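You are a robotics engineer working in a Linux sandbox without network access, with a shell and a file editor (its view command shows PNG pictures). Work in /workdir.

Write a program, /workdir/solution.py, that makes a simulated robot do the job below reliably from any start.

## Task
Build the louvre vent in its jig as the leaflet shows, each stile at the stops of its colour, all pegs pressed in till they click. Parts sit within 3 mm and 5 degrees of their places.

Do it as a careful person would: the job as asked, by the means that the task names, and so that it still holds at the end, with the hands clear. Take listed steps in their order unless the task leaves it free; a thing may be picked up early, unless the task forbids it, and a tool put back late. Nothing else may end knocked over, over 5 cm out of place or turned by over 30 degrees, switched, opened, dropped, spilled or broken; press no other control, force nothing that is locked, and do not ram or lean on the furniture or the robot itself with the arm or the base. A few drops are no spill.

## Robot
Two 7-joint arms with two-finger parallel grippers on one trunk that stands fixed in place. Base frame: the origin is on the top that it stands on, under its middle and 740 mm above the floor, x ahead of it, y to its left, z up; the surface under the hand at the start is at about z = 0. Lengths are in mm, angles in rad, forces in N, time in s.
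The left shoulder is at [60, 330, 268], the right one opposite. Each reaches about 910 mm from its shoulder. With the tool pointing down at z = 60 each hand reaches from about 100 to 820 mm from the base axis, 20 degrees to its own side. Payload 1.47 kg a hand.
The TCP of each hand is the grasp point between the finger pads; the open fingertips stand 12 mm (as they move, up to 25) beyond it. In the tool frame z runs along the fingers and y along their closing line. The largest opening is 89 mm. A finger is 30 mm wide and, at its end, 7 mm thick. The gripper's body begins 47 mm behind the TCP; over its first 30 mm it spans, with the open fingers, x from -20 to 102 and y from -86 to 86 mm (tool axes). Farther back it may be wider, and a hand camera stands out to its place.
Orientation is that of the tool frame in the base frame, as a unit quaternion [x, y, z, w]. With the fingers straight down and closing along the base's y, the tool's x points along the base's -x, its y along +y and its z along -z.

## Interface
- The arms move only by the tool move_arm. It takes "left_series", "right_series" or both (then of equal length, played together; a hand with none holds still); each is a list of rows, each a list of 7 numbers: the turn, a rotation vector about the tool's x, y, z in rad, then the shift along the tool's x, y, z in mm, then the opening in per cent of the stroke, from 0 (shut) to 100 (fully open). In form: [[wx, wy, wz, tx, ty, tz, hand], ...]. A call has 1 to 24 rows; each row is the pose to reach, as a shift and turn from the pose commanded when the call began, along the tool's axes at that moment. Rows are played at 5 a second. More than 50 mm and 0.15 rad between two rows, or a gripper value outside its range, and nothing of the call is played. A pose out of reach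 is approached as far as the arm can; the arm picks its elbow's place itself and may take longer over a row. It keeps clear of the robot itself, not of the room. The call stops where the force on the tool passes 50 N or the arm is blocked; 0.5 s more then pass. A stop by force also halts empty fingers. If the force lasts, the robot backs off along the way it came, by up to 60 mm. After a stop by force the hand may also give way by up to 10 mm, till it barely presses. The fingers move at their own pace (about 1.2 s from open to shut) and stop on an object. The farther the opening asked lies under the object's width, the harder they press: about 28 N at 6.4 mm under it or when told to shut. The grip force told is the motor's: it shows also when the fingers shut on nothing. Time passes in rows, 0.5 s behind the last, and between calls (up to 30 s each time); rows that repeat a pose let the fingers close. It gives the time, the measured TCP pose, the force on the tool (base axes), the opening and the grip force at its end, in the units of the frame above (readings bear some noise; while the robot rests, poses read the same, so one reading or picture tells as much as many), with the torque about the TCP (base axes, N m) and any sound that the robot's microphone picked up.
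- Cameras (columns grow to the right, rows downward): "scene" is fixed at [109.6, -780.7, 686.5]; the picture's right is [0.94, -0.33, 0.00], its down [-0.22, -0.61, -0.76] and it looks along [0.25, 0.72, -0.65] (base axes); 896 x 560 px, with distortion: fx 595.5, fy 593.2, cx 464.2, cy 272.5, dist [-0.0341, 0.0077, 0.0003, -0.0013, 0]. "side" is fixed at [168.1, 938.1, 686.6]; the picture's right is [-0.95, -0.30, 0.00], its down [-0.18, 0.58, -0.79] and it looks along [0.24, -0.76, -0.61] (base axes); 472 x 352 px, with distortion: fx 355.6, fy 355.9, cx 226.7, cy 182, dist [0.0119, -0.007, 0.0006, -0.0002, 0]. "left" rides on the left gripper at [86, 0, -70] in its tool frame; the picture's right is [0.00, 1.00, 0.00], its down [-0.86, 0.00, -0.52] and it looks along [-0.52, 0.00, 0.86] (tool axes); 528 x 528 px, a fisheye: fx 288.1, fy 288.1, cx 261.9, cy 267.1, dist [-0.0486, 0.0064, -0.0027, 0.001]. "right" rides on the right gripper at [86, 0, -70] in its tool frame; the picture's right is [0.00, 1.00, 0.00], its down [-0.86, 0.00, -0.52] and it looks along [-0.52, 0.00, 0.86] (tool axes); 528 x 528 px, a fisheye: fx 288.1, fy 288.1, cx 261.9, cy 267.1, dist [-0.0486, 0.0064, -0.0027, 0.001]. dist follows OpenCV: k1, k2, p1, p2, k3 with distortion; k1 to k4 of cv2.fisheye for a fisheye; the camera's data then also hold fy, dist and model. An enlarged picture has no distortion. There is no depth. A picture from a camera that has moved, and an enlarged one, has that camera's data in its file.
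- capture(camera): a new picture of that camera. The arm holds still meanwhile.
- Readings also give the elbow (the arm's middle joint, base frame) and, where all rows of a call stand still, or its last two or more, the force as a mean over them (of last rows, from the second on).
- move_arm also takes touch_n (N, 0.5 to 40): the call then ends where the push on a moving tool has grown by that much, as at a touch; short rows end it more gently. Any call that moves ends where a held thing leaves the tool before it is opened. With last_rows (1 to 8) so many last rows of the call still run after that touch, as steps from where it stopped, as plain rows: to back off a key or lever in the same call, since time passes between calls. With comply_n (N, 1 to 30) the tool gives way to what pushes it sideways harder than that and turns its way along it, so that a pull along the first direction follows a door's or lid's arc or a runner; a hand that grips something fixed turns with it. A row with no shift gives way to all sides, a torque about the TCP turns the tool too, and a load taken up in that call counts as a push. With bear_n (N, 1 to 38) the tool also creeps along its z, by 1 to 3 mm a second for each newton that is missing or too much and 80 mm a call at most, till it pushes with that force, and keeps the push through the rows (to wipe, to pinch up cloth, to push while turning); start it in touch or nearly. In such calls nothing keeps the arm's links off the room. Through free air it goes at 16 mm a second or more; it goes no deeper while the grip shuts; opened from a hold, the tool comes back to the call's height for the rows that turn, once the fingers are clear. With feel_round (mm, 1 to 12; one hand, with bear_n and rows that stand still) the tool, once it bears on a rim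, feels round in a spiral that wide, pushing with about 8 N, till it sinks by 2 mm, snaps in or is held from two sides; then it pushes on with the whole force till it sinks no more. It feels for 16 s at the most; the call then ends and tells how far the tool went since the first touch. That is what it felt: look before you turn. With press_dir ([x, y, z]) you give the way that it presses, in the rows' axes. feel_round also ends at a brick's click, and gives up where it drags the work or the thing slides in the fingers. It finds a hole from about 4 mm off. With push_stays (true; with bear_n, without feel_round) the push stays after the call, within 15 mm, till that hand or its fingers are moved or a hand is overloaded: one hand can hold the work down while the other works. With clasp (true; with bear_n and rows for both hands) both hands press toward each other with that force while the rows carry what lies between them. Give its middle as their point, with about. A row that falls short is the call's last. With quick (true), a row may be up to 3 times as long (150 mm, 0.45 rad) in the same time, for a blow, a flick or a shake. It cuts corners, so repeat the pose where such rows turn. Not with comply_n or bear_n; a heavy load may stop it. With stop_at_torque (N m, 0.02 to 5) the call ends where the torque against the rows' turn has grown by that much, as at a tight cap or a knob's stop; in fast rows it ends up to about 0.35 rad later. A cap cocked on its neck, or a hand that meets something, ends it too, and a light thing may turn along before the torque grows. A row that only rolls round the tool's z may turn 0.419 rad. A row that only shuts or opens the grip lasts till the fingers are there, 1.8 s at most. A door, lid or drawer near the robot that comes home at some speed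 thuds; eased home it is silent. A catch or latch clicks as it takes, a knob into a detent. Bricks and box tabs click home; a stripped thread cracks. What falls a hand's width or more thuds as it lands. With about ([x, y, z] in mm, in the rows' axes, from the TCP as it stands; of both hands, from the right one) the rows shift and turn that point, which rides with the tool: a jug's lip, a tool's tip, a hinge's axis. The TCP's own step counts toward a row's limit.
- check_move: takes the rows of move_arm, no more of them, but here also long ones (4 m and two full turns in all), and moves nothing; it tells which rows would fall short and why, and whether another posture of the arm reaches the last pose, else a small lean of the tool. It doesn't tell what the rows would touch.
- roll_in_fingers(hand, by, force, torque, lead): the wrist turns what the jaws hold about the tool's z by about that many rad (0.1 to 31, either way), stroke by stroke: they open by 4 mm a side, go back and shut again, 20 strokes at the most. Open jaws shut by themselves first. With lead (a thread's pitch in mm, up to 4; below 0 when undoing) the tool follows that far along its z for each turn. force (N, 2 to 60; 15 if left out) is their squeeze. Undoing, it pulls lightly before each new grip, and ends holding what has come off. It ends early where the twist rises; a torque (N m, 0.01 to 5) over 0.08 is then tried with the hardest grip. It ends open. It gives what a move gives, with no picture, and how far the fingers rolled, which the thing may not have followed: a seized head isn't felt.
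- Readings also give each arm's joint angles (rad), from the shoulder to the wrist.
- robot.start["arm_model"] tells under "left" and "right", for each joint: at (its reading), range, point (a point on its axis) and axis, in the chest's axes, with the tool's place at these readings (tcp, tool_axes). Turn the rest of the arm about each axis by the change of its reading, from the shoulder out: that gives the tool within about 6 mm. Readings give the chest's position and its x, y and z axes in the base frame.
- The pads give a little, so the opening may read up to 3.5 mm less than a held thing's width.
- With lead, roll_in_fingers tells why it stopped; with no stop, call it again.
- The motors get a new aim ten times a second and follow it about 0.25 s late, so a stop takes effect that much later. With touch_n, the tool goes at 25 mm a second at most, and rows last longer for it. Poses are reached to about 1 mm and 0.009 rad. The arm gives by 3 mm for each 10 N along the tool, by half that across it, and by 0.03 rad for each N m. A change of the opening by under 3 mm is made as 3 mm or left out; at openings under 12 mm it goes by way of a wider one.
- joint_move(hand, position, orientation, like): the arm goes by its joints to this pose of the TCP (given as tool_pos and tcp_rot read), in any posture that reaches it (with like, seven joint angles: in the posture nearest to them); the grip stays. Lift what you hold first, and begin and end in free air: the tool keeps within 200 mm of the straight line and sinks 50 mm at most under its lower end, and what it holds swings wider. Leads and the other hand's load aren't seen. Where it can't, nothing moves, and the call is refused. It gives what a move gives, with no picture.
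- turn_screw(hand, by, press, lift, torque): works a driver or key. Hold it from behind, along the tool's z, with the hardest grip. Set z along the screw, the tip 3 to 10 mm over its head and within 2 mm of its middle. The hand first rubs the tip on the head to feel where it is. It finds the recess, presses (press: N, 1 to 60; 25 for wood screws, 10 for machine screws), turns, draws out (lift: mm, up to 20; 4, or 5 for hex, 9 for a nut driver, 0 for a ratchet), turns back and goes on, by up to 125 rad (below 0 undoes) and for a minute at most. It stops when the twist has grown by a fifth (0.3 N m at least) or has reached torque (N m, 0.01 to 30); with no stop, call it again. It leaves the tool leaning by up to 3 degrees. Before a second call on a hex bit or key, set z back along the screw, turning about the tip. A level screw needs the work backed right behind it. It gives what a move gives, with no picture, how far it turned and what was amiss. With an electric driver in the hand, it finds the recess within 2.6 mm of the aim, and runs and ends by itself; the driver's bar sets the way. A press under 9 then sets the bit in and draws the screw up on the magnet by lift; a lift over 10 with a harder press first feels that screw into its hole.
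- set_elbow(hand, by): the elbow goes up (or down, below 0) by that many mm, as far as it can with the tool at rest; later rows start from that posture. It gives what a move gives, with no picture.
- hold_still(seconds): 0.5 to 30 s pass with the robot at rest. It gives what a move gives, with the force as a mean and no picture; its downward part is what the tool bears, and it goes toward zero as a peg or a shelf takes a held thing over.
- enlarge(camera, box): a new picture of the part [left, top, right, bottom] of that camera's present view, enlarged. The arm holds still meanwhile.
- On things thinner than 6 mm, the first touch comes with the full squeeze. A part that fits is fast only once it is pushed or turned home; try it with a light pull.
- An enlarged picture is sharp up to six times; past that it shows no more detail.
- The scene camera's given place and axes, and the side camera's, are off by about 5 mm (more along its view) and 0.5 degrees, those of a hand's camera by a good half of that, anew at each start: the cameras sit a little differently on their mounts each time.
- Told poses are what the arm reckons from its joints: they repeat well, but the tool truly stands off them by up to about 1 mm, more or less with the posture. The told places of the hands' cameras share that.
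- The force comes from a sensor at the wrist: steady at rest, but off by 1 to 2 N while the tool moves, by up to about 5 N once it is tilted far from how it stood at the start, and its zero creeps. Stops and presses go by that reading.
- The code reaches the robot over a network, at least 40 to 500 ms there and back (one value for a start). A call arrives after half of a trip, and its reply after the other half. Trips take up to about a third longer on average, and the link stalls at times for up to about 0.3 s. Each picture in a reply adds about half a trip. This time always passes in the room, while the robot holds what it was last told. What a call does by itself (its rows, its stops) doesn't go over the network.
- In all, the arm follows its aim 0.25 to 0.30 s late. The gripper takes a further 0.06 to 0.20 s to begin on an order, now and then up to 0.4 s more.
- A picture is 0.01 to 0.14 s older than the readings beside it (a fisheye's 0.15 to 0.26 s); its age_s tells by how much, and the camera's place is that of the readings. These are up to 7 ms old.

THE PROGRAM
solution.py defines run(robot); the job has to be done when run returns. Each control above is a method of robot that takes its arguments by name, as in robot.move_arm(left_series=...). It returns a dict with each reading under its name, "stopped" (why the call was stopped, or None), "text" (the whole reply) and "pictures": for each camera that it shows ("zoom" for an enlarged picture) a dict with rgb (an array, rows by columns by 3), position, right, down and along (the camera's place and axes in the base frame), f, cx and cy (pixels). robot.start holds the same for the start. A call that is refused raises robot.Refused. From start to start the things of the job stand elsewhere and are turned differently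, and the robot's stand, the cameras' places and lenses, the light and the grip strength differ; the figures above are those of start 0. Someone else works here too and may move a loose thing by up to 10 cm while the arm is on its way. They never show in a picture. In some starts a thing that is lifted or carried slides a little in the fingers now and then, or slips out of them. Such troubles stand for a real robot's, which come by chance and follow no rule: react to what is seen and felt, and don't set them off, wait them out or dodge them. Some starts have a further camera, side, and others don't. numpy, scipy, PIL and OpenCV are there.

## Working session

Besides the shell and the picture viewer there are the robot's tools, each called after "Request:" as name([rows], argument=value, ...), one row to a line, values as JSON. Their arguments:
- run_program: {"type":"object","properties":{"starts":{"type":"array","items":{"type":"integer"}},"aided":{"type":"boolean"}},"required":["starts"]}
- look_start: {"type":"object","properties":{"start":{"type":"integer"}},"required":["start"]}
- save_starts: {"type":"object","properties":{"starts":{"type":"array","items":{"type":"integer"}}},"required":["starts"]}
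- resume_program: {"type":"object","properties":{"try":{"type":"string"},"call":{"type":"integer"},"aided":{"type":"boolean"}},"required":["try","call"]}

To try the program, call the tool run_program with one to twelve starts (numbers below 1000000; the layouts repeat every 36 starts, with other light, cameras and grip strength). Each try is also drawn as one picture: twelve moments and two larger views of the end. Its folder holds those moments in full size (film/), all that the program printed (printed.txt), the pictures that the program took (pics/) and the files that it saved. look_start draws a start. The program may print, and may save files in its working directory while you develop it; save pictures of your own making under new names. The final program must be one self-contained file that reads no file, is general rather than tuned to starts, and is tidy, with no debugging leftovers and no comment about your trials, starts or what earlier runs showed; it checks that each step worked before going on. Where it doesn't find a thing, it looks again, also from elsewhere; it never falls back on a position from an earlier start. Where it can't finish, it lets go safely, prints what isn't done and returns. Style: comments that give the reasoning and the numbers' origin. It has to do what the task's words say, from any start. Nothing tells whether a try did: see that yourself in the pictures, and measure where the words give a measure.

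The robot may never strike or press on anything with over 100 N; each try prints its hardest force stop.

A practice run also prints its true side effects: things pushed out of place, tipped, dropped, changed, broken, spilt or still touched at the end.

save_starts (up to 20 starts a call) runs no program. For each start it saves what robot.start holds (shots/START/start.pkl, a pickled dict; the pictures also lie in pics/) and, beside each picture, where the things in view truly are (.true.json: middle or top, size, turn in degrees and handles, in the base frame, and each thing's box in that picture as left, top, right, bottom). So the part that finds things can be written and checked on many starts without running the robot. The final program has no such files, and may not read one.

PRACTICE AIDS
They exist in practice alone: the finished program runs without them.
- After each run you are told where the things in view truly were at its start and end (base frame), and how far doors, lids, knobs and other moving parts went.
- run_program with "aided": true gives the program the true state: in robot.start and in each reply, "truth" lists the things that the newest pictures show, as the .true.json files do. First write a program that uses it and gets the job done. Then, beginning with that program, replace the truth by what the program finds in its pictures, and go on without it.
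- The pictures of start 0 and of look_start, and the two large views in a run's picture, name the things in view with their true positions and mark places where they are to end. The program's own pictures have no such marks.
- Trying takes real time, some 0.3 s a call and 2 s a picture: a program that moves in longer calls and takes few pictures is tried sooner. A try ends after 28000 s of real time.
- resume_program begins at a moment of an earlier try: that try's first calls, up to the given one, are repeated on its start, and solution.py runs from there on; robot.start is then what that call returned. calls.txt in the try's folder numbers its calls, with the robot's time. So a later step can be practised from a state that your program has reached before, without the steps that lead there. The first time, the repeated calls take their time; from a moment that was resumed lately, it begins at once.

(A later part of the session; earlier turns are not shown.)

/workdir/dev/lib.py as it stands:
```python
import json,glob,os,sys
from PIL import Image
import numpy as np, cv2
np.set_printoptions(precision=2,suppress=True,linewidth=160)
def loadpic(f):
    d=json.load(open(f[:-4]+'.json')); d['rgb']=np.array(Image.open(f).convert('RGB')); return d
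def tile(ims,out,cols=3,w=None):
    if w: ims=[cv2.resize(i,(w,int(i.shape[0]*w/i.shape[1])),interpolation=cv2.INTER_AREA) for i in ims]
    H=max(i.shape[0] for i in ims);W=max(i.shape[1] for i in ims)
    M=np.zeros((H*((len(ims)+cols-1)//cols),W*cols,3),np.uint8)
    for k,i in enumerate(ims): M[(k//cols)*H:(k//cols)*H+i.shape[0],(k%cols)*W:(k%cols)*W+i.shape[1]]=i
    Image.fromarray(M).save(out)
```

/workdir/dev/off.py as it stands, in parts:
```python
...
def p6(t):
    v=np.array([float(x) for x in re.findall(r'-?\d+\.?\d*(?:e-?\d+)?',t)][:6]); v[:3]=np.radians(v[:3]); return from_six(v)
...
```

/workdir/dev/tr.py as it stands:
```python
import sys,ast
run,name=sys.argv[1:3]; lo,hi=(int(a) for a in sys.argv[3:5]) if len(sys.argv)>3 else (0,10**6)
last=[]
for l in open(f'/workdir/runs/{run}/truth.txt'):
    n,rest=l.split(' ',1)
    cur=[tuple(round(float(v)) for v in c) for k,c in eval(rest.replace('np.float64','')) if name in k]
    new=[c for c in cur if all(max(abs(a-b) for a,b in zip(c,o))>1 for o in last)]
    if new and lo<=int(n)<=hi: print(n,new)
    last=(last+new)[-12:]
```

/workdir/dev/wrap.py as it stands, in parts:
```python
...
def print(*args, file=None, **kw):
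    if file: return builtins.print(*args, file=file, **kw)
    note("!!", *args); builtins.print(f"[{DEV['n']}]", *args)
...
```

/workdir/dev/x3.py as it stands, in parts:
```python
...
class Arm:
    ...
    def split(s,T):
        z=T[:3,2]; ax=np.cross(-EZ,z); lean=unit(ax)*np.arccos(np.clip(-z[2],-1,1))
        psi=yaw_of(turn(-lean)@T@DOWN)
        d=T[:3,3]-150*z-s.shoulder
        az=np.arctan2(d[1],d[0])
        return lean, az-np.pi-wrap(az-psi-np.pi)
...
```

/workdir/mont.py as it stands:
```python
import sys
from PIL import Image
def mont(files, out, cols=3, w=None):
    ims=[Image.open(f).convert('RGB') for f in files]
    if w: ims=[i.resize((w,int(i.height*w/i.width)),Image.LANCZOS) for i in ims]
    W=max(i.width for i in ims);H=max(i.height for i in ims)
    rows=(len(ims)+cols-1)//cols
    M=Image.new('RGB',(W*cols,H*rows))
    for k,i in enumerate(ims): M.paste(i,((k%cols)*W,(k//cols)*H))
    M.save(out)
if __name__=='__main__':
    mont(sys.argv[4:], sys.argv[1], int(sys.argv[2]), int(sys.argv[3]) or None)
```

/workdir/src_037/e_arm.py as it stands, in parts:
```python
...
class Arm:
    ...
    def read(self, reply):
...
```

View /tmp/m.png

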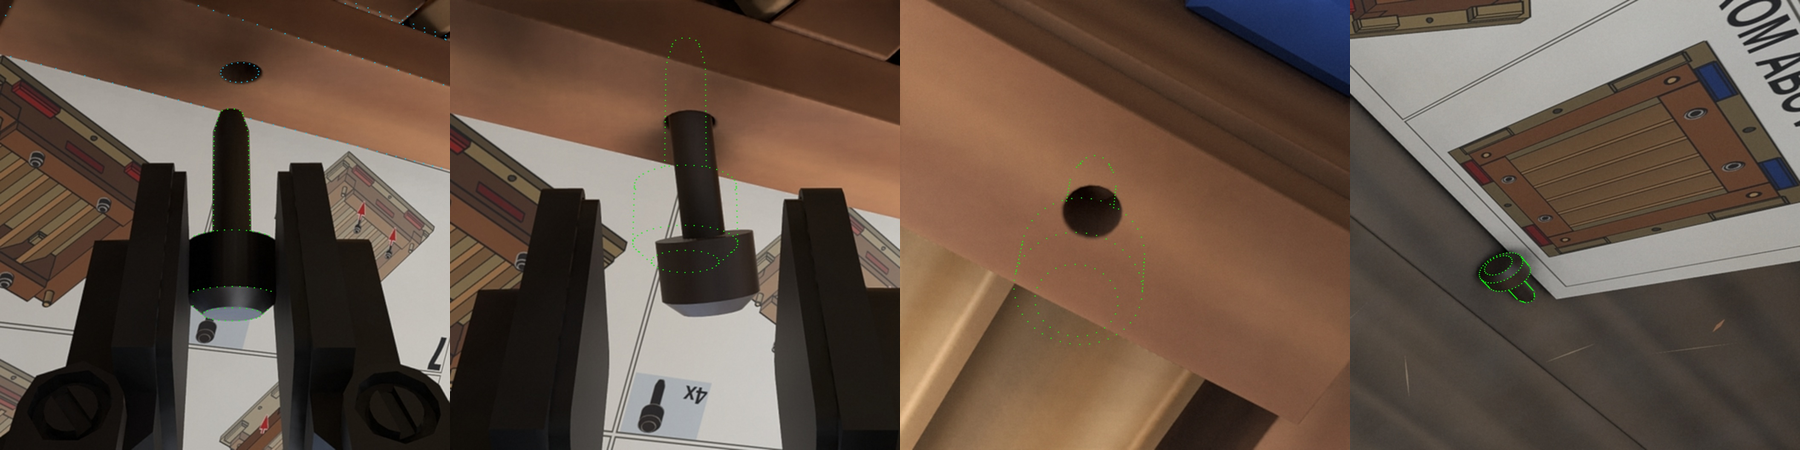

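```bash
cd /workdir && grep -v "true-est\|cand\|\] close\|\] fallen" runs/037_start55/notes.txt | sed 's/np.float64//g' | cut -c1-150 | sed -n '/===== 21/,/1700\]/p' | head -120
```

```text
[1096] ===== 21 cover bead 2500s
[1098] take <[  0.  165.7   0. ] [-81.1   0.   29.3]> ((32.0), (46.0), (4.5), 0)
[1102] confirm cover bead right 0.85 <[0.1 0.1 0. ] [-0.5 -0.3 -0.4]>
[1104] confirm cover bead right 0.83 <[ 0.  -0.2  0. ] [ 1.2  0.1 -0.6]>
[1112] held 0.76 <[ 0.2 -0.1 -0.1] [ 1.4 -1.5 -0.4]>
[1112] sight 0.71 <[-0.4 -0.  -0.1] [-0.5  0.  -0.9]>
[1114] in <[0.1 0.1 0.1] [0.3 0.7 1.1]> [-1.1  1.4  6.7]
[1119] sight 0.71 <[-0.4  0.1 -0. ] [-0.8 -0.6 -0.3]>
[1119] inspect cover bead 0.73 <[ 0.2  0.3 -0.1] [-2.1 -1.   1.9]> 3.35
[1119] !! cover bead: the cover bead is not fully in its seat
[1149] take <[  0.  165.7   0. ] [-81.1   0.   29.3]> ((32.0), (46.0), (4.5), 0)
[1154] confirm cover bead right 0.74 <[ 0.3 -0.2  0.1] [0.1 0.1 0.4]>
[1156] confirm cover bead right 0.71 <[ 0.7 -0.2  0.1] [0.1 0.3 0.3]>
[1164] held 0.73 <[0.5 0.2 0. ] [-0.3 -1.5 -0.1]>
[1164] sight 0.70 <[-0.4 -0.1 -0. ] [-0.4 -0.3 -0.5]>
[1166] in <[0.3 0.3 0.2] [0.1 0.  1.4]> [-0.3  2.1  5.6]
[1171] sight 0.72 <[-0.3  0.  -0. ] [-0.8 -0.  -0.6]>
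[1171] inspect cover bead 0.74 <[-0.4  0.2  0.3] [-1.7 -0.4  1.8]> 2.90
[1171] ===== 22 cover bead 2734s
[1173] take <[-180.    0.    0.] [ 0.  -0.  26.3]> ((32.0), (46.0), (0.0), 0)
[1180] confirm cover bead right 0.90 <[-0.  -0.3 -0.1] [-0.8 -0.5  0.1]>
[1182] confirm cover bead right 0.87 <[-0.3  0.2  0. ] [-0.8  0.  -0.2]>
[1189] held 0.77 <[-0.4 -0.  -0.1] [-1.   1.1 -0.3]>
[1189] sight 0.62 <[-0.   0.2 -0. ] [-0.2  0.  -1.5]>
[1191] in <[ 0.2 -0.1 -0.1] [0.2 1.  1.3]> [-0.4  1.5  5.4]
[1196] sight 0.60 <[0.  0.1 0. ] [-0.4 -0.1 -1. ]>
[1196] inspect cover bead 0.71 <[-0.2 -0.3 -0.2] [0.1 1.  1.1]> 1.78
[1196] ===== 23 button peg 2766s
[1198] take <[ 12.7 100.7 -15.4] [-20.8   6.7  35.7]> ((16.0), (21.0), 3.4, 2)
[1202] confirm button peg right 0.57 <[-14.3   0.8   2.3] [-0.6  3.8 -1.3]>
[1204] confirm button peg right 0.65 <[-1.2 -0.   0. ] [ 0.5 -0.2  0.3]>
[1214] take <[  0.3 150.3  -0.1] [-17.5   0.1  47.2]> ((16.0), (26.0), 0.0, 0)
[1218] confirm button peg right 0.70 <[-3.7  1.1  0.6] [ 1.6  0.5 -2.3]>
[1220] !! button peg: the button peg did not come between the fingers
[1226] confirm button peg right 0.69 <[-0.3 -0.9  0. ] [ 1.4 -0.6  4.2]>
[1227] confirm button peg right 0.72 <[1.4 0.1 0. ] [-0.7 -2.6  1.3]>
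[1230] take <[ -0.6 149.9   0.2] [-17.7  -0.1  47.1]> ((16.0), (21.0), 1.0, 0)
[1234] confirm button peg right 0.64 <[-0.1  0.9  0.8] [-1.9  3.3 -4.2]>
[1236] !! button peg: the button peg did not come between the fingers
[1252] confirm button peg right 0.38 <[-1.6 -0.9  0. ] [-0.1  0.1  0.3]>
[1253] confirm button peg right 0.78 <[-0.2  1.4 -0. ] [ 1.5 -0.9 -2. ]>
[1257] take <[ -0.5 141.2   0.2] [-19.3  -0.1  44.9]> ((16.0), (26.0), (1.4677966374404332), 0)
[1261] confirm button peg right 0.69 <[-0.3 -0.1 -0. ] [1.2 1.2 0.4]>
[1263] confirm button peg right 0.61 <[-0.   0.7 -0. ] [-1.4 -0.2  0.2]>
[1269] held 0.74 <[0.1 0.  0. ] [-1.6  0.8 -2.7]>
[1269] sight 0.52 <[0.1 0.1 0.1] [-0.3 -1.2 -0.6]>
[1269] holder 0.69 <[-0.   0.  -0.3] [-0.   0.3  0.2]>
[1271] in 18.47 <[-0.  -0.1  0.1] [  0.4   0.2 -12.7]> [-1.   0.  -0.2]
[1274] in 18.47 <[-0.  -0.1  0.1] [ -0.1  -0.2 -12.6]> [-0.7  0.  -0.5]
[1277] in 18.47 <[-0.1 -0.2 -0.5] [  0.6  -0.  -13. ]> [-0.5  0.1 -1. ]
[1280] in 18.47 <[-0.  -0.1  0.1] [  0.5  -0.3 -12.9]> [-0.9  0.1 -0.9]
[1283] in 18.47 <[ 0.  -0.2 -0. ] [  0.6   0.2 -13. ]> [-1.  -0.1 -0.7]
[1286] in 18.47 <[ 0.1 -0.2  0.1] [ -0.1   0.2 -17.1]> [-1.3 -0.2 -0.2]
[1290] ===== 24 button peg 2960s
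[1295] touch <[-0.3  0.1  0.1] [ 0.1 -0.3 -9.9]> [1.2 1.3 1.4]
[1296] press <[-0.1 -0.4  0.2] [-2.2  1.9  0.1]> [ 1.6  0.7 11.3] 1
[1297] ===== 25 button peg 2980s
[1299] take <[-138.8   -0.2 -114.4] [-17.   -0.1  34.7]> ((16.0), (26.0), 0.0, 2)
[1303] confirm button peg right 0.73 <[ 0.1  0.3 -0. ] [ 0.4 -0.9 -0.7]>
[1305] confirm button peg right 0.60 <[-0.6 -0.5  0. ] [-0.4 -0.3  0.8]>
[1314] take <[ -0.2 149.7   0.1] [-17.7  -0.1  47. ]> ((16.0), (26.0), 0.0, 0)
[1319] confirm button peg right 0.71 <[-1.   0.7  0.5] [1.5 1.1 0.2]>
[1321] confirm button peg right 0.62 <[ 0.   0.8 -0. ] [-0.4 -0.   0.5]>
[1327] held 0.79 <[-2.9 -0.3 -0. ] [-2.  -0.9 -2.1]>
[1327] sight 0.43 <[-0.3  0.1  0.4] [-0.8 -1.7 -1.4]>
[1327] holder 0.58 <[-0.1  0.   0.5] [-0.1 -0.6 -0.1]>
[1329] in 20.68 <[-0.1 -0.  -0. ] [ -0.6  -0.6 -12.1]> [-0.3  0.6 -1. ]
[1332] in 20.68 <[-0.1 -0.2 -0. ] [  0.9   0.1 -12.2]> [-0.5  0.7 -1. ]
[1335] in 20.68 <[-0.  -0.2  0. ] [ -0.6  -0.  -12.5]> [0.3 0.4 0.5]
[1338] in 20.68 <[-0.1 -0.2 -0. ] [ -0.3   0.3 -12.4]> [-0.3  0.9 -0.4]
[1341] in 20.68 <[ 0.3  0.1 -0. ] [ -0.8   0.3 -12.5]> [-0.4  0.9 -0.1]
[1344] in 20.68 <[-0.4  0.2  0. ] [ -0.6   0.3 -12.3]> [-0.3  0.8 -0.2]
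[1347] in 20.68 <[0.3 0.1 0.1] [ -0.2  -0.  -12.4]> [ 0.   0.7 -0.5]
[1350] in 20.68 <[-0.1 -0.3 -0. ] [  0.3  -0.3 -12.1]> [-0.2  0.7 -0.4]
[1353] in 20.68 <[-0.3 -0.3 -0.1] [  0.5  -0.4 -12.5]> [-0.4  0.7 -0.3]
[1356] in 20.68 <[-0.4 -0.1  0. ] [  0.1  -0.6 -12.7]> [-0.5  0.8  0. ]
[1359] in 20.68 <[ 0.  -0.  -0.1] [ -0.2  -0.8 -12.8]> [-0.5  1.3 -0.3]
[1362] in 20.68 <[ 0.1 -0.  -0.1] [  0.4   0.6 -12.8]> [-0.5  0.7 -0.4]
[1365] in 20.68 <[-0.  -0.2  0. ] [  0.2  -0.8 -13.1]> [-0.9  1.1  0.6]
[1368] in 20.68 <[ 0.   0.1 -0.1] [  0.3   1.  -12.7]> [-0.7  0.7  0.2]
[1372] held 0.79 <[ 1.3 -7.5  0. ] [4.2 0.6 0.4]>
[1372] sight 0.50 <[ 0.3  0.3 -0.6] [-3.5 -2.2 -1.2]>
[1372] holder 0.58 <[-0.  -0.  -0.3] [-1.7  0.1 -0.2]>
[1374] in 23.24 <[-0.1 -0.3  0.1] [ -0.8  -0.7 -18.2]> [0.2 2.3 3.7]
[1378] ===== 26 button peg 3245s
[1383] touch <[-0.3 -0.3 -0.1] [-0.1 -0.  -6.3]> [1.4 1.1 0.4]
[1384] press <[ 0.2 -0.2 -0.1] [ 0.4 -1.2  0.7]> [-1.8  2.3 23.3] 1
[1385] ===== 27 button peg 3266s
[1387] take <[  0.1 148.9  -0. ] [-18.    0.   46.7]> ((16.0), (26.0), 0.0, 0)
[1391] confirm button peg right 0.71 <[ 0.3 -0.1  0. ] [-0.2  1.4  0.4]>
[1393] confirm button peg right 0.65 <[0.  0.5 0. ] [-0.6 -0.5  0.5]>
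[1400] held 0.74 <[-2.3  0.  -0. ] [-1.7 -1.6 -2.6]>
[1400] sight 0.36 <[-0.1  0.1  0.2] [-0.5 -1.1  1.3]>
[1400] holder 0.57 <[-0.   0.  -0.2] [-1.1  4.5  0. ]>
[1402] in 20.08 <[-0.2 -0.1 -0.1] [ 0.7 -0.2 -3.3]> [ 0.2  0.3 -0.2]
[1405] in 20.08 <[ 0.1  0.4 -0.1] [-1.1 -0.2 -3.3]> [-0.1  0.7 -0.6]
[1408] in 20.08 <[-0.2 -0.1  0.4] [-0.2  0.3 -3.5]> [-0.2  0.8 -0.5]
[1411] in 20.08 <[ 0.3 -0.2 -0. ] [ 0.   0.7 -3.7]> [ 0.2  0.8 -0.8]
[1414] in 20.08 <[-0.2 -0.1 -0.1] [ 0.1  0.4 -3.6]> [ 0.1  0.5 -0.8]
[1417] in 20.08 <[-0.  -0.1 -0.1] [ 0.1  0.3 -4.4]> [ 0.   0.6 -0.9]
[1420] in 20.08 <[ 0.2  0.3 -0.1] [-0.5 -0.3 -4.7]> [ 0.3  0.3 -0.6]
[1423] in 20.08 <[-0.1 -0.1  0.3] [ 0.2 -0.6 -5. ]> [-0.2  0.4 -0.9]
[1426] in 20.08 <[-0.  -0.1 -0.1] [-0.3  0.2 -5.8]> [ 0.4  0.5 -0.7]
[1429] in 20.08 <[-0.  -0.1 -0.1] [-0.2 -0.7 -6.4]> [ 0.4  0.4 -1.1]
[1432] in 20.08 <[0.1 0.3 0.3] [-0.7 -0.1 -7.3]> [ 0.2  0.4 -0.7]
[1435] in 20.08 <[-0.1  0.  -0.2] [-0.1 -0.1 -9. ]> [ 0.1  0.3 -1. ]
[1438] in 20.08 <[ 0.1 -0.4 -0. ] [  1.4   0.9 -19.9]> [-2.  -0.1  1.5]
[1442] ===== 28 button peg 3371s
[1447] touch <[-0.1 -0.1 -0.2] [-1.1  0.2 -2.9]> [0.7 1.4 0.3]
[1448] press <[-0.3 -1.2 -0.2] [ 0.4  0.7 -0.4]> [ 4.2  2.2 20.8] 0
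[1449] press <[-1.1 -3.3  0.4] [-0.1  0.6  0.5]> [ 6.8  2.8 30.9] 0
[1450] press <[-1.7 -5.8  0.2] [-1.   0.4  1.1]> [10.5  1.3 35.2] 0
[1451] !! button peg: the button peg did not click
[1453] take <[  0.  165.7   0. ] [-6.2  0.  55.3]> ((16.0), (26.0), 2.0, 0)
[1456] confirm button peg right 0.10 <[0.6 1.8 0. ] [ 0.7  0.7 -0.3]>
[1456] !! button peg: the button peg is not where it was seen
[1521] take <[178.6  -0.  -22.4] [ 6.2 -0.  55.3]> ((16.0), (26.0), 2.0, 0)
[1526] confirm button peg right 0.76 <[ 2.3 -3.9  0. ] [-4.3 -1.1 -1.4]>
[1528] confirm button peg right 0.76 <[ 0.1 -0.5  0. ] [0.4 0.4 0. ]>
[1536] held 0.66 <[ 2.2 -1.1  0. ] [ 2.1  1.4 -0.6]>
```

View /workdir/runs/037_start55/film.png

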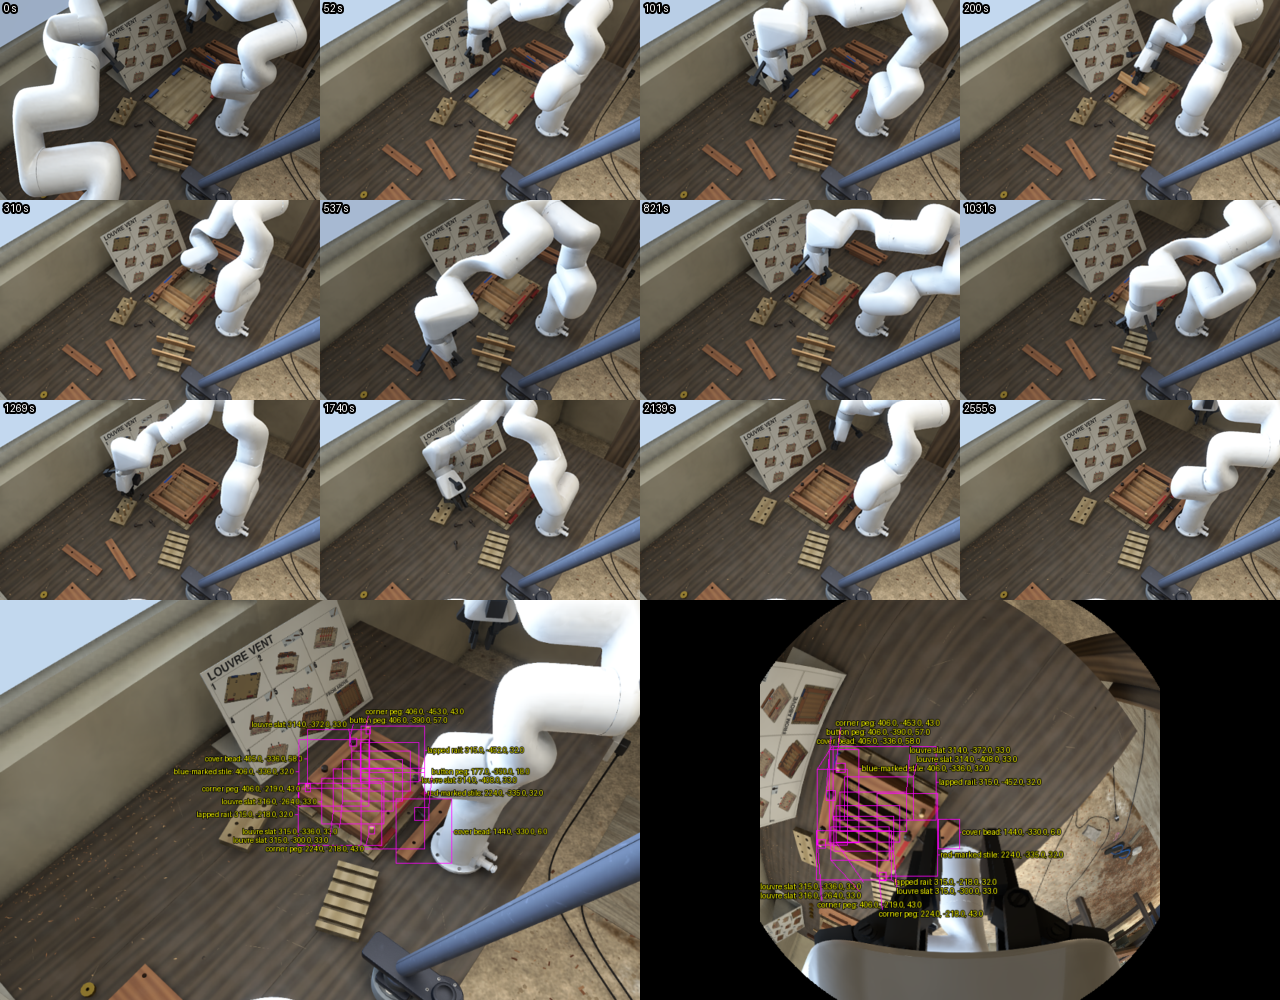

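```bash
cd /workdir && python3 mont.py /tmp/m.png 3 600 runs/037_start55/o1171_inspect.jpg runs/037_start55/o1327_held.jpg runs/037_start55/o1372_held.jpg runs/037_start55/o1400_held.jpg runs/037_start55/o1442_freed.jpg runs/037_start55/o1456_take.jpg; cd dev; python3 tr.py 037_start55 bead 1100 1600 | cut -c1-200; sed -n '1394,1403p' ../runs/037_start55/log.txt | cut -c1-200
```

```text
1106 [(325, 90, 41)]
1108 [(270, -93, 110)]
1109 [(243, -226, 112)]
1110 [(226, -334, 115)]
1111 [(226, -333, 68)]
1113 [(224, -334, 62)]
1114 [(225, -335, 58)]
1158 [(226, -335, 93)]
1160 [(272, -354, 138)]
1161 [(352, -344, 130)]
1162 [(255, -323, 140)]
1163 [(445, 192, 6), (226, -335, 67)]
1184 [(445, 192, 41)]
1186 [(423, -109, 119)]
1187 [(408, -333, 119)]
1188 [(407, -334, 68)]
1190 [(407, -336, 62)]
1191 [(408, -336, 58)]
1192 [(224, -335, 58)]
1273 [(410, -336, 58)]
1281 [(409, -334, 58)]
1334 [(406, -335, 58)]
1340 [(404, -335, 58)]
1346 [(402, -335, 58)]
1365 [(221, -337, 58)]
1432 [(218, -335, 58)]
1435 [(215, -334, 58)]
1438 [(210, -332, 62)]
1439 [(209, -331, 60)]
1440 [(210, -331, 58)]
1448 [(207, -330, 58)]
1451 [(144, -330, 6)]
1394 move_arm right {'right_series': 1} 1.4s 1954.7 [337.6  -8.8  27.8] [-0.2 -2.   4.4] 16.0 [ 0.45  0.48  0.06  2.17  0.89  1.08 -2.61] None {'left_mean force': [0.98, 0.53, -0.02], 'right_mean forc
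1395 move_arm right {'right_series': 3} 1.3s 1955.9 [336.   -9.   60.7] [-0.1 -0.5 -1.6] 16.0 [ 0.45  0.39  0.06  2.19  0.86  1.13 -2.55] None
1396 check_move right {'right_series': 21} 1.7s every row is in reach
1397 move_arm right {'right_series': 17} 4.7s 1961.6 [ 209.8 -182.5  104.7] [ 0.  -0.1 -1.4] 16.0 [ 0.3  -0.33 -0.07  2.83  0.55  1.2  -1.3 ] None
1398 move_arm right {'right_series': 12} 3.0s 1964.6 [ 194.  -329.1  128.1] [ 0.1  0.5 -1.6] 16.0 [-0.13 -0.52 -0.17  2.84  0.11  1.42 -0.56] None
1399 move_arm right {'right_series': 12} 2.8s 1967.6 [ 243.4 -400.2  119.5] [ 0.4  0.5 -0.9] 16.0 [-0.33 -0.29 -0.1   2.67  0.03  1.31  0.1 ] None
1400 enlarge None {'camera': 'right', 'box': [184, 227, 340, 383]} 0.6s
1401 move_arm right {'right_series': 1} 1.2s 1968.9 [ 236.9 -402.1  118.3] [ 0.2  0.4 -1. ] 16.0 [-0.33 -0.3  -0.08  2.68  0.    1.31  0.13] None
1402 move_arm right {'right_series': 8, 'touch_n': 6} 3.5s 1970.2 [ 236.6 -401.5  112.3] [ 0.2  0.3 -0.2] 16.0 [-0.33 -0.28 -0.08  2.69  0.01  1.29  0.13] stopped in row 4 (right hand): the force on t
1403 move_arm right {'right_series': 1} 2.0s 1971.0 [ 236.6 -401.3  114.3] [ 0.2  0.5 -1.1] 16.0 [-0.33 -0.29 -0.08  2.69  0.01  1.3   0.13] None
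```

View /tmp/m.png

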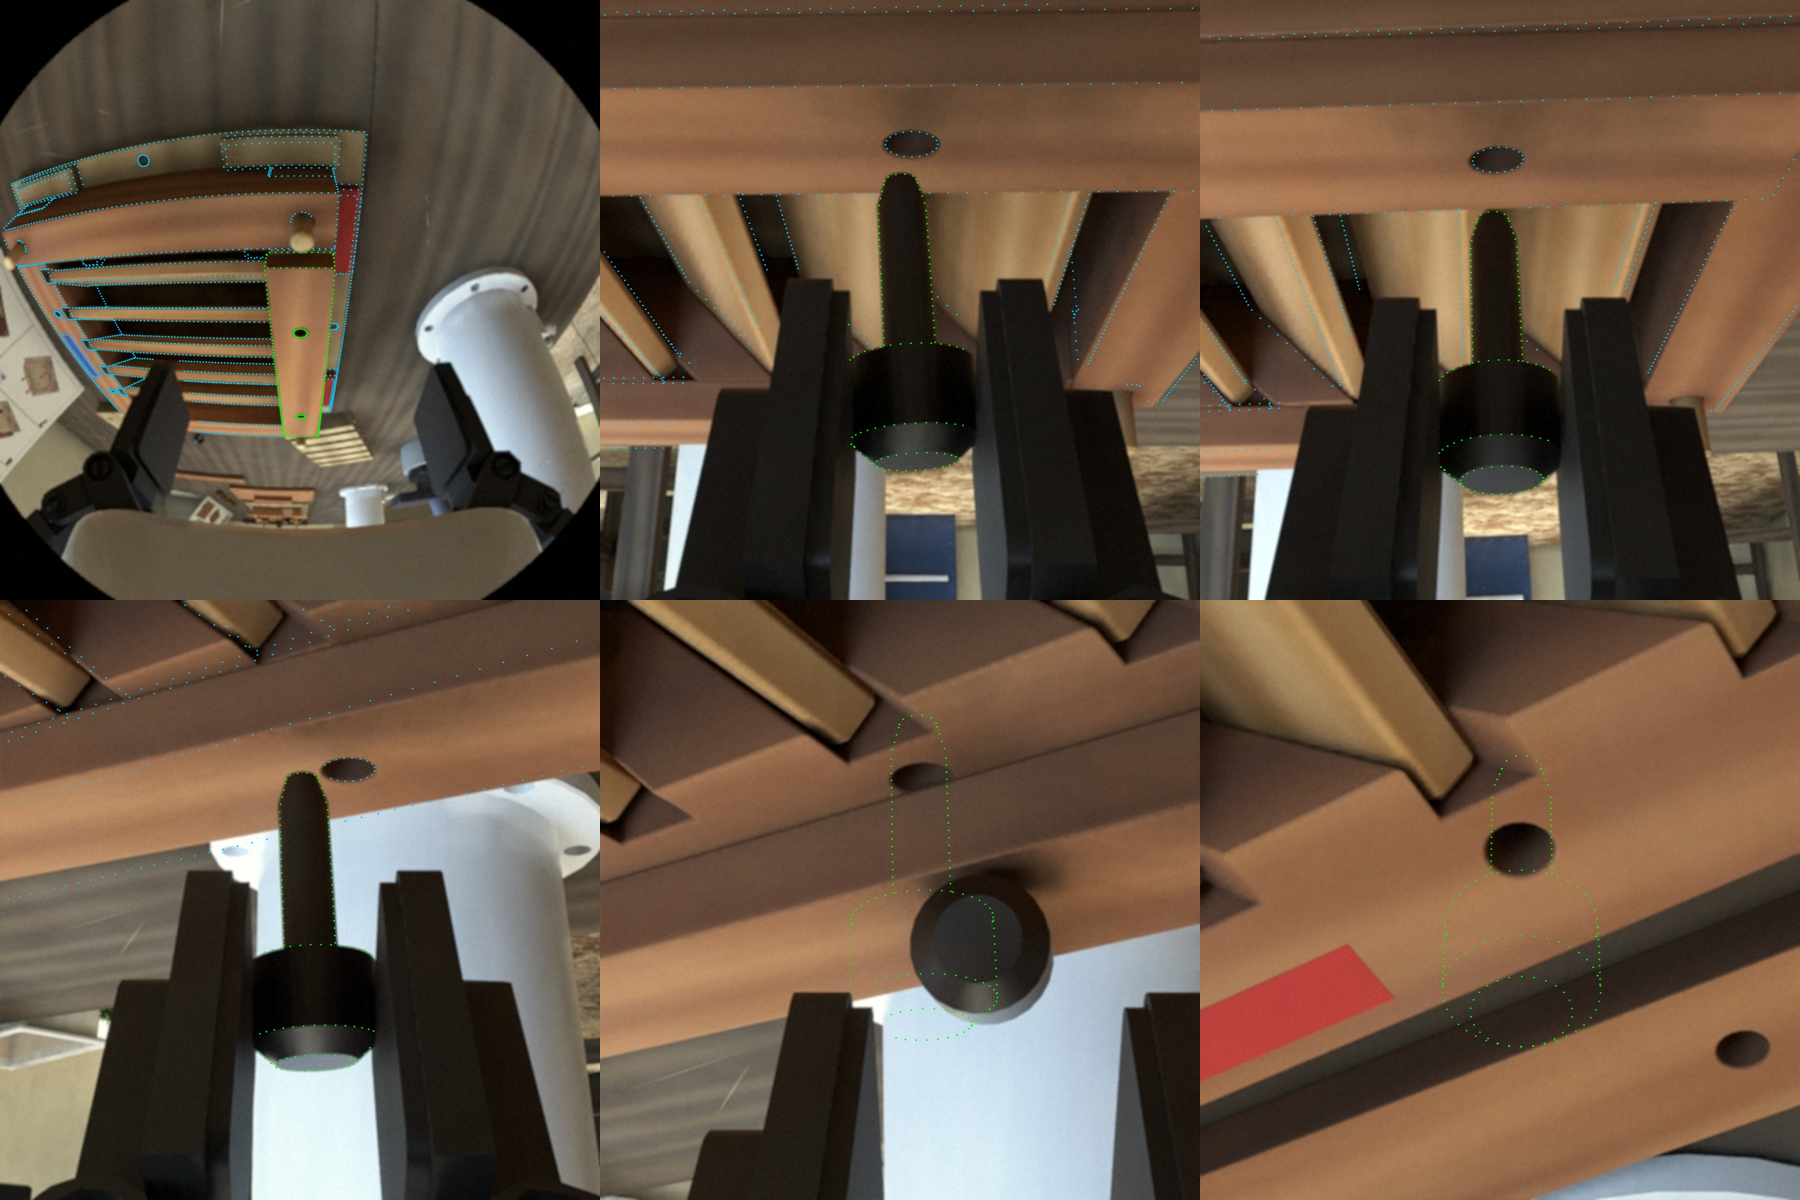

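```bash
cd /workdir/dev; grep -h calib ../runs/037_start55/notes.txt | cut -c1-160; grep -c bead ../runs/037_start55/truth.txt; python3 - <<'EOF'
import re,ast
for l in open('/workdir/runs/037_start55/truth.txt'):
    n,r=l.split(' ',1)
    if 1190<int(n)<1402:
        b=[t[1] for t in ast.literal_eval(r.replace('np.float64','')) if 'bead' in t[0] and t[1][0]<300]
        if b: print(n,b,end='; ')
EOF
echo; cat > p4.py <<'EOF'
from off import *
for kind in ('button','corner'):
  print(kind); tot=one=0
  for d in sorted(glob.glob('/workdir/runs/03[3-9]_start*')):
    L=[l for l in open(d+'/notes.txt').read().splitlines() if 'true-est' not in l]; step=''
    for i,l in enumerate(L):
        if '=====' in l: step=l
        if '] holder' in l and kind in step:
            dabs=[]
            for x in L[i+1:]:
                if '] in ' not in x: break
                dabs.append(round(-p6(x[x.index('<'):])[2,3],1))
            g=lambda x:p6(x[x.index('<'):])[:3,3].round(1)
            tot+=1; one+=len(dabs)==1
            if len(dabs)>(2 if kind=='button' and dabs[0]>5 else 1): print(d[-11:].replace('_start',' '),step.split()[2],'held',g(L[i-2]),'sight',L[i-1].split()[2],g(L[i-1]),'hold',l.split()[2],g(l)[:2],' '.join(map(str,dabs)))
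  print(tot,one)
EOF
python3 p4.py
```

```text
[0] ===== 1 calibrate the cameras 5s
[53] calib right 6 [ 4.32 -6.37  2.16] [-0.32 -0.71  3.02] [-0.58 -0.8  -1.79] [ 4.31 -0.05 -0.99] <[43.1 35.5 68.5] [0.3 1.3 0.6]>
2133
1191 [[224.0, -335.0, 58.0]]; 1192 [[224.0, -335.0, 58.0]]; 1193 [[224.0, -335.0, 58.0]]; 1194 [[224.0, -335.0, 58.0]]; 1195 [[224.0, -335.0, 58.0]]; 1196 [[224.0, -335.0, 58.0]]; 1197 [[224.0, -335.0, 58.0]]; 1198 [[224.0, -335.0, 58.0]]; 1199 [[224.0, -335.0, 58.0]]; 1200 [[224.0, -335.0, 58.0]]; 1201 [[224.0, -335.0, 58.0]]; 1202 [[224.0, -335.0, 58.0]]; 1203 [[224.0, -335.0, 58.0]]; 1204 [[224.0, -335.0, 58.0]]; 1205 [[224.0, -335.0, 58.0]]; 1206 [[224.0, -335.0, 58.0]]; 1207 [[224.0, -335.0, 58.0]]; 1208 [[224.0, -335.0, 58.0]]; 1209 [[224.0, -335.0, 58.0]]; 1210 [[224.0, -335.0, 58.0]]; 1211 [[224.0, -335.0, 58.0]]; 1212 [[224.0, -335.0, 58.0]]; 1213 [[224.0, -335.0, 58.0]]; 1214 [[224.0, -335.0, 58.0]]; 1215 [[224.0, -335.0, 58.0]]; 1216 [[224.0, -335.0, 58.0]]; 1217 [[224.0, -335.0, 58.0]]; 1218 [[224.0, -335.0, 58.0]]; 1219 [[224.0, -335.0, 58.0]]; 1220 [[224.0, -335.0, 58.0]]; 1221 [[224.0, -335.0, 58.0]]; 1222 [[224.0, -335.0, 58.0]]; 1223 [[224.0, -335.0, 58.0]]; 1224 [[224.0, -335.0, 58.0]]; 1225 [[224.0, -335.0, 58.0]]; 1226 [[224.0, -335.0, 58.0]]; 1227 [[224.0, -335.0, 58.0]]; 1228 [[224.0, -335.0, 58.0]]; 1229 [[224.0, -335.0, 58.0]]; 1230 [[224.0, -335.0, 58.0]]; 1231 [[224.0, -335.0, 58.0]]; 1232 [[224.0, -335.0, 58.0]]; 1233 [[224.0, -335.0, 58.0]]; 1234 [[224.0, -335.0, 58.0]]; 1235 [[224.0, -335.0, 58.0]]; 1236 [[224.0, -335.0, 58.0]]; 1237 [[224.0, -335.0, 58.0]]; 1238 [[224.0, -335.0, 58.0]]; 1239 [[224.0, -335.0, 58.0]]; 1240 [[224.0, -335.0, 58.0]]; 1241 [[224.0, -335.0, 58.0]]; 1242 [[224.0, -335.0, 58.0]]; 1243 [[224.0, -335.0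, 58.0]]; 1244 [[224.0, -335.0, 58.0]]; 1245 [[224.0, -335.0, 58.0]]; 1246 [[224.0, -335.0, 58.0]]; 1247 [[224.0, -335.0, 58.0]]; 1248 [[224.0, -335.0, 58.0]]; 1249 [[224.0, -335.0, 58.0]]; 1250 [[224.0, -335.0, 58.0]]; 1251 [[224.0, -335.0, 58.0]]; 1252 [[224.0, -335.0, 58.0]]; 1253 [[224.0, -335.0, 58.0]]; 1254 [[224.0, -335.0, 58.0]]; 1255 [[224.0, -335.0, 58.0]]; 1256 [[224.0, -335.0, 58.0]]; 1257 [[224.0, -335.0, 58.0]]; 1258 [[224.0, -335.0, 58.0]]; 1259 [[224.0, -335.0, 58.0]]; 1260 [[224.0, -335.0, 58.0]]; 1261 [[224.0, -335.0, 58.0]]; 1262 [[224.0, -335.0, 58.0]]; 1263 [[224.0, -335.0, 58.0]]; 1264 [[224.0, -335.0, 58.0]]; 1265 [[224.0, -335.0, 58.0]]; 1266 [[224.0, -335.0, 58.0]]; 1267 [[224.0, -335.0, 58.0]]; 1268 [[224.0, -335.0, 58.0]]; 1269 [[224.0, -335.0, 58.0]]; 1270 [[224.0, -335.0, 58.0]]; 1271 [[224.0, -335.0, 58.0]]; 1272 [[224.0, -335.0, 58.0]]; 1273 [[224.0, -335.0, 58.0]]; 1274 [[224.0, -335.0, 58.0]]; 1275 [[224.0, -335.0, 58.0]]; 1276 [[224.0, -335.0, 58.0]]; 1277 [[224.0, -335.0, 58.0]]; 1278 [[224.0, -335.0, 58.0]]; 1279 [[224.0, -335.0, 58.0]]; 1280 [[224.0, -335.0, 58.0]]; 1281 [[224.0, -335.0, 58.0]]; 1282 [[224.0, -335.0, 58.0]]; 1283 [[224.0, -335.0, 58.0]]; 1284 [[224.0, -335.0, 58.0]]; 1285 [[224.0, -335.0, 58.0]]; 1286 [[224.0, -335.0, 58.0]]; 1287 [[224.0, -335.0, 58.0]]; 1288 [[224.0, -335.0, 58.0]]; 1289 [[224.0, -335.0, 58.0]]; 1290 [[224.0, -335.0, 58.0]]; 1291 [[224.0, -335.0, 58.0]]; 1292 [[224.0, -335.0, 58.0]]; 1293 [[224.0, -335.0, 58.0]]; 1294 [[224.0, -335.0, 58.0]]; 1295 [[224.0, -335.0, 58.0]]; 1296 [[224.0, -335.0, 58.0]]; 1297 [[224.0, -335.0, 58.0]]; 1298 [[224.0, -335.0, 58.0]]; 1299 [[224.0, -335.0, 58.0]]; 1300 [[224.0, -335.0, 58.0]]; 1301 [[224.0, -335.0, 58.0]]; 1302 [[224.0, -335.0, 58.0]]; 1303 [[224.0, -335.0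, 58.0]]; 1304 [[224.0, -335.0, 58.0]]; 1305 [[224.0, -335.0, 58.0]]; 1306 [[224.0, -335.0, 58.0]]; 1307 [[224.0, -335.0, 58.0]]; 1308 [[224.0, -335.0, 58.0]]; 1309 [[224.0, -335.0, 58.0]]; 1310 [[224.0, -335.0, 58.0]]; 1311 [[224.0, -335.0, 58.0]]; 1312 [[224.0, -335.0, 58.0]]; 1313 [[224.0, -335.0, 58.0]]; 1314 [[224.0, -335.0, 58.0]]; 1315 [[224.0, -335.0, 58.0]]; 1316 [[224.0, -335.0, 58.0]]; 1317 [[224.0, -335.0, 58.0]]; 1318 [[224.0, -335.0, 58.0]]; 1319 [[224.0, -335.0, 58.0]]; 1320 [[224.0, -335.0, 58.0]]; 1321 [[224.0, -335.0, 58.0]]; 1322 [[224.0, -335.0, 58.0]]; 1323 [[224.0, -335.0, 58.0]]; 1324 [[224.0, -335.0, 58.0]]; 1325 [[224.0, -335.0, 58.0]]; 1326 [[224.0, -335.0, 58.0]]; 1327 [[224.0, -335.0, 58.0]]; 1328 [[224.0, -335.0, 58.0]]; 1329 [[224.0, -335.0, 58.0]]; 1330 [[224.0, -335.0, 58.0]]; 1331 [[224.0, -335.0, 58.0]]; 1332 [[224.0, -335.0, 58.0]]; 1333 [[224.0, -335.0, 58.0]]; 1334 [[224.0, -335.0, 58.0]]; 1335 [[224.0, -335.0, 58.0]]; 1336 [[224.0, -335.0, 58.0]]; 1337 [[224.0, -335.0, 58.0]]; 1338 [[224.0, -335.0, 58.0]]; 1339 [[224.0, -335.0, 58.0]]; 1340 [[224.0, -335.0, 58.0]]; 1341 [[224.0, -335.0, 58.0]]; 1342 [[224.0, -335.0, 58.0]]; 1343 [[224.0, -335.0, 58.0]]; 1344 [[224.0, -335.0, 58.0]]; 1345 [[224.0, -335.0, 58.0]]; 1346 [[224.0, -335.0, 58.0]]; 1347 [[224.0, -335.0, 58.0]]; 1348 [[224.0, -335.0, 58.0]]; 1349 [[224.0, -335.0, 58.0]]; 1350 [[224.0, -335.0, 58.0]]; 1351 [[224.0, -335.0, 58.0]]; 1352 [[224.0, -335.0, 58.0]]; 1353 [[224.0, -335.0, 58.0]]; 1354 [[224.0, -335.0, 58.0]]; 1355 [[224.0, -335.0, 58.0]]; 1356 [[224.0, -335.0, 58.0]]; 1357 [[224.0, -335.0, 58.0]]; 1358 [[224.0, -335.0, 58.0]]; 1359 [[224.0, -335.0, 58.0]]; 1360 [[224.0, -335.0, 58.0]]; 1361 [[224.0, -335.0, 58.0]]; 1362 [[224.0, -335.0, 58.0]]; 1363 [[224.0, -335.0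, 58.0]]; 1364 [[224.0, -335.0, 58.0]]; 1365 [[221.0, -337.0, 58.0]]; 1366 [[221.0, -337.0, 58.0]]; 1367 [[221.0, -337.0, 58.0]]; 1368 [[221.0, -337.0, 58.0]]; 1369 [[221.0, -337.0, 58.0]]; 1370 [[221.0, -337.0, 58.0]]; 1371 [[221.0, -337.0, 58.0]]; 1372 [[221.0, -337.0, 58.0]]; 1373 [[221.0, -337.0, 58.0]]; 1374 [[221.0, -337.0, 58.0]]; 1375 [[221.0, -337.0, 58.0]]; 1376 [[221.0, -337.0, 58.0]]; 1377 [[221.0, -337.0, 58.0]]; 1378 [[221.0, -337.0, 58.0]]; 1379 [[221.0, -337.0, 58.0]]; 1380 [[221.0, -337.0, 58.0]]; 1381 [[221.0, -337.0, 58.0]]; 1382 [[221.0, -337.0, 58.0]]; 1383 [[221.0, -337.0, 58.0]]; 1384 [[221.0, -337.0, 58.0]]; 1385 [[221.0, -337.0, 58.0]]; 1386 [[221.0, -337.0, 58.0]]; 1387 [[221.0, -337.0, 58.0]]; 1388 [[221.0, -337.0, 58.0]]; 1389 [[221.0, -337.0, 58.0]]; 1390 [[221.0, -337.0, 58.0]]; 1391 [[221.0, -337.0, 58.0]]; 1392 [[221.0, -337.0, 58.0]]; 1393 [[221.0, -337.0, 58.0]]; 1394 [[221.0, -337.0, 58.0]]; 1395 [[221.0, -337.0, 58.0]]; 1396 [[221.0, -337.0, 58.0]]; 1397 [[221.0, -337.0, 58.0]]; 1398 [[221.0, -337.0, 58.0]]; 1399 [[221.0, -337.0, 58.0]]; 1400 [[221.0, -337.0, 58.0]]; 1401 [[221.0, -337.0, 58.0]]; 
button
033 37 23 held [ 0.2 -0.2  0.6] sight 0.76 [-0.1 -0.3  0.6] hold 0.77 [0. 0.] 12.2 12.1 16.3
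033 39 23 held [-0.7  0.2  0.6] sight 0.72 [ 0.  -1.   0.5] hold 0.72 [0.1 0.1] 12.4 12.1 14.5
033 40 24 held [-1.2 -0.1  1.5] sight 0.63 [-0.9  0.3 -0.3] hold 0.77 [0.2 0.1] -2.5 -2.4 -2.2 -2.2 -2.1 -2.0 -2.0 -1.8 -1.8 -1.4
033 49 23 held [0.3 0.6 0. ] sight 0.61 [-0.8 -0.8 -0.3] hold 0.67 [-0.3 -0.3] 12.1 11.8 16.8
033 49 24 held [ 1.  -0.1 -0.6] sight 0.73 [0.1 1.3 0.3] hold 0.75 [0. 0.] 12.6 12.7 16.9
035 37 23 held [ 0.5  0.6 -0.6] sight 0.76 [-0.2 -0.2  0.5] hold 0.78 [0. 0.] 12.1 12.0 17.0
035 37 27 held [-0.2  0.3  0.9] sight 0.53 [ 0.5 -0.4  0. ] hold 0.77 [-0.2  0. ] 12.1 11.4 11.7 11.9 16.3
036 40 23 held [-0.1 -0.1 -0.7] sight 0.69 [-0.1 -0.3  0.2] hold 0.72 [0. 0.] 12.5 12.1 12.4 16.7
037 38 29 held [ 0.3 -0.6  0.2] sight 0.61 [ 0.7  1.8 -0.6] hold 0.72 [-0.3  0. ] 11.5 11.3 15.9
037 42 23 held [ 1.1  0.  -0.9] sight 0.69 [-0.5 -0.8  0.4] hold 0.64 [ 0.1 -0.1] 12.7 12.3 17.0
037 50 25 held [ 0.2  0.1 -0.1] sight 0.45 [ 1.1 -0.2 -1.8] hold 0.46 [-0.9  0.1] -2.2 -2.0 -2.1 -2.1 -1.9 -2.2 -1.8 10.1 10.1 10.1 10.3 14.3
037 51 25 held [ 0.  -0.5 -0.3] sight 0.65 [0.6 1.2 0.1] hold 0.74 [ 0.  -0.1] 12.9 12.8 17.6
037 53 23 held [ 1.4 -0.1 -1.3] sight 0.67 [ 2.5 -0.6  0.6] hold 0.76 [ 0.  -0.1] 1.4 1.2 13.4 13.3 17.7
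037 53 25 held [ 1.1  0.  -0.8] sight 0.67 [-0.6 -0.7  0.5] hold 0.65 [0.1 0. ] 1.0 0.5 18.0
037 55 23 held [-1.6  0.8 -2.7] sight 0.52 [-0.3 -1.2 -0.6] hold 0.69 [0.  0.3] 12.7 12.6 13.0 12.9 13.0 17.1
037 55 25 held [-2.  -0.9 -2.1] sight 0.43 [-0.8 -1.7 -1.4] hold 0.58 [-0.1 -0.6] 12.1 12.2 12.5 12.4 12.5 12.3 12.4 12.1 12.5 12.7 12.8 12.8 13.1 12.7
037 55 27 held [-1.7 -1.6 -2.6] sight 0.36 [-0.5 -1.1  1.3] hold 0.57 [-1.1  4.5] 3.3 3.3 3.5 3.7 3.6 4.4 4.7 5.0 5.8 6.4 7.3 9.0 19.9
037 55 28 held [-1.5 -0.1 -1.9] sight 0.32 [-0.9 -0.8 -0.1] hold 0.20 [-0.8  0.1] 13.3 13.5 19.3
92 69
corner
033 37 14 held [ 1.   2.6 -2.1] sight 0.64 [-0.7 -0.1 -0.1] hold 0.82 [ 0.  -0.2] 3.3 3.3 3.6 18.9 17.9 24.3
033 40 16 held [ 1.2  2.6 -1.4] sight 0.59 [-0.6  0.2 -1.3] hold 0.80 [-0.1  0. ] 21.9 19.9 28.2
037 46 13 held [0.9 1.4 0.4] sight 0.56 [-1.5  1.1 -2.3] hold 0.73 [0.6 0. ] -3.2 17.1 21.3 24.1
037 47 14 held [ 0.1  2.6 -2.2] sight 0.62 [-0.3 -1.   0.4] hold 0.72 [0.  0.2] 18.6 18.7 22.8
037 47 15 held [0.7 0.  1.6] sight 0.73 [-0.4 -1.5 -1. ] hold 0.77 [-0.1  0. ] 21.1 18.6 20.2 19.5 24.6
037 50 15 held [-0.5 11.9  1. ] sight 0.53 [-1.7  0.7 -0.8] hold 0.73 [1.1 0. ] -1.4 -1.5 -1.3 -1.5 -1.4 -0.9 -1.3 -1.4 -0.9 -0.6
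037 50 15 held [-0.6 12.2 -1.9] sight 0.51 [-1.4 -0.1 -0.6] hold 0.70 [ 1.  -0.6] 3.2 3.3 4.0 3.6 4.0 29.1
037 55 14 held [ 0.6  2.7 -2.7] sight 0.63 [-1.  -0.8 -1.2] hold 0.76 [0.2 0.3] 4.7 4.8 5.2
037 55 14 held [-0.8  6.3  1.3] sight 0.64 [-0.6 -0.9 -1.5] hold 0.73 [0.1 0.3] 4.6 18.7 18.4 19.8 19.4 20.5 20.5 20.0 20.6
037 55 14 held [0.2 3.9 0.2] sight 0.47 [-0.8 -0.8 -0.2] hold 0.37 [0.3 1.1] -0.9 -1.9 -1.6 -4.0 22.0 21.9 25.2
037 55 16 held [-2.1  1.   1.8] sight 0.57 [ 0.  -0.8  0.8] hold 0.65 [0.  0.1] 3.8 3.7 22.8
87 76
```

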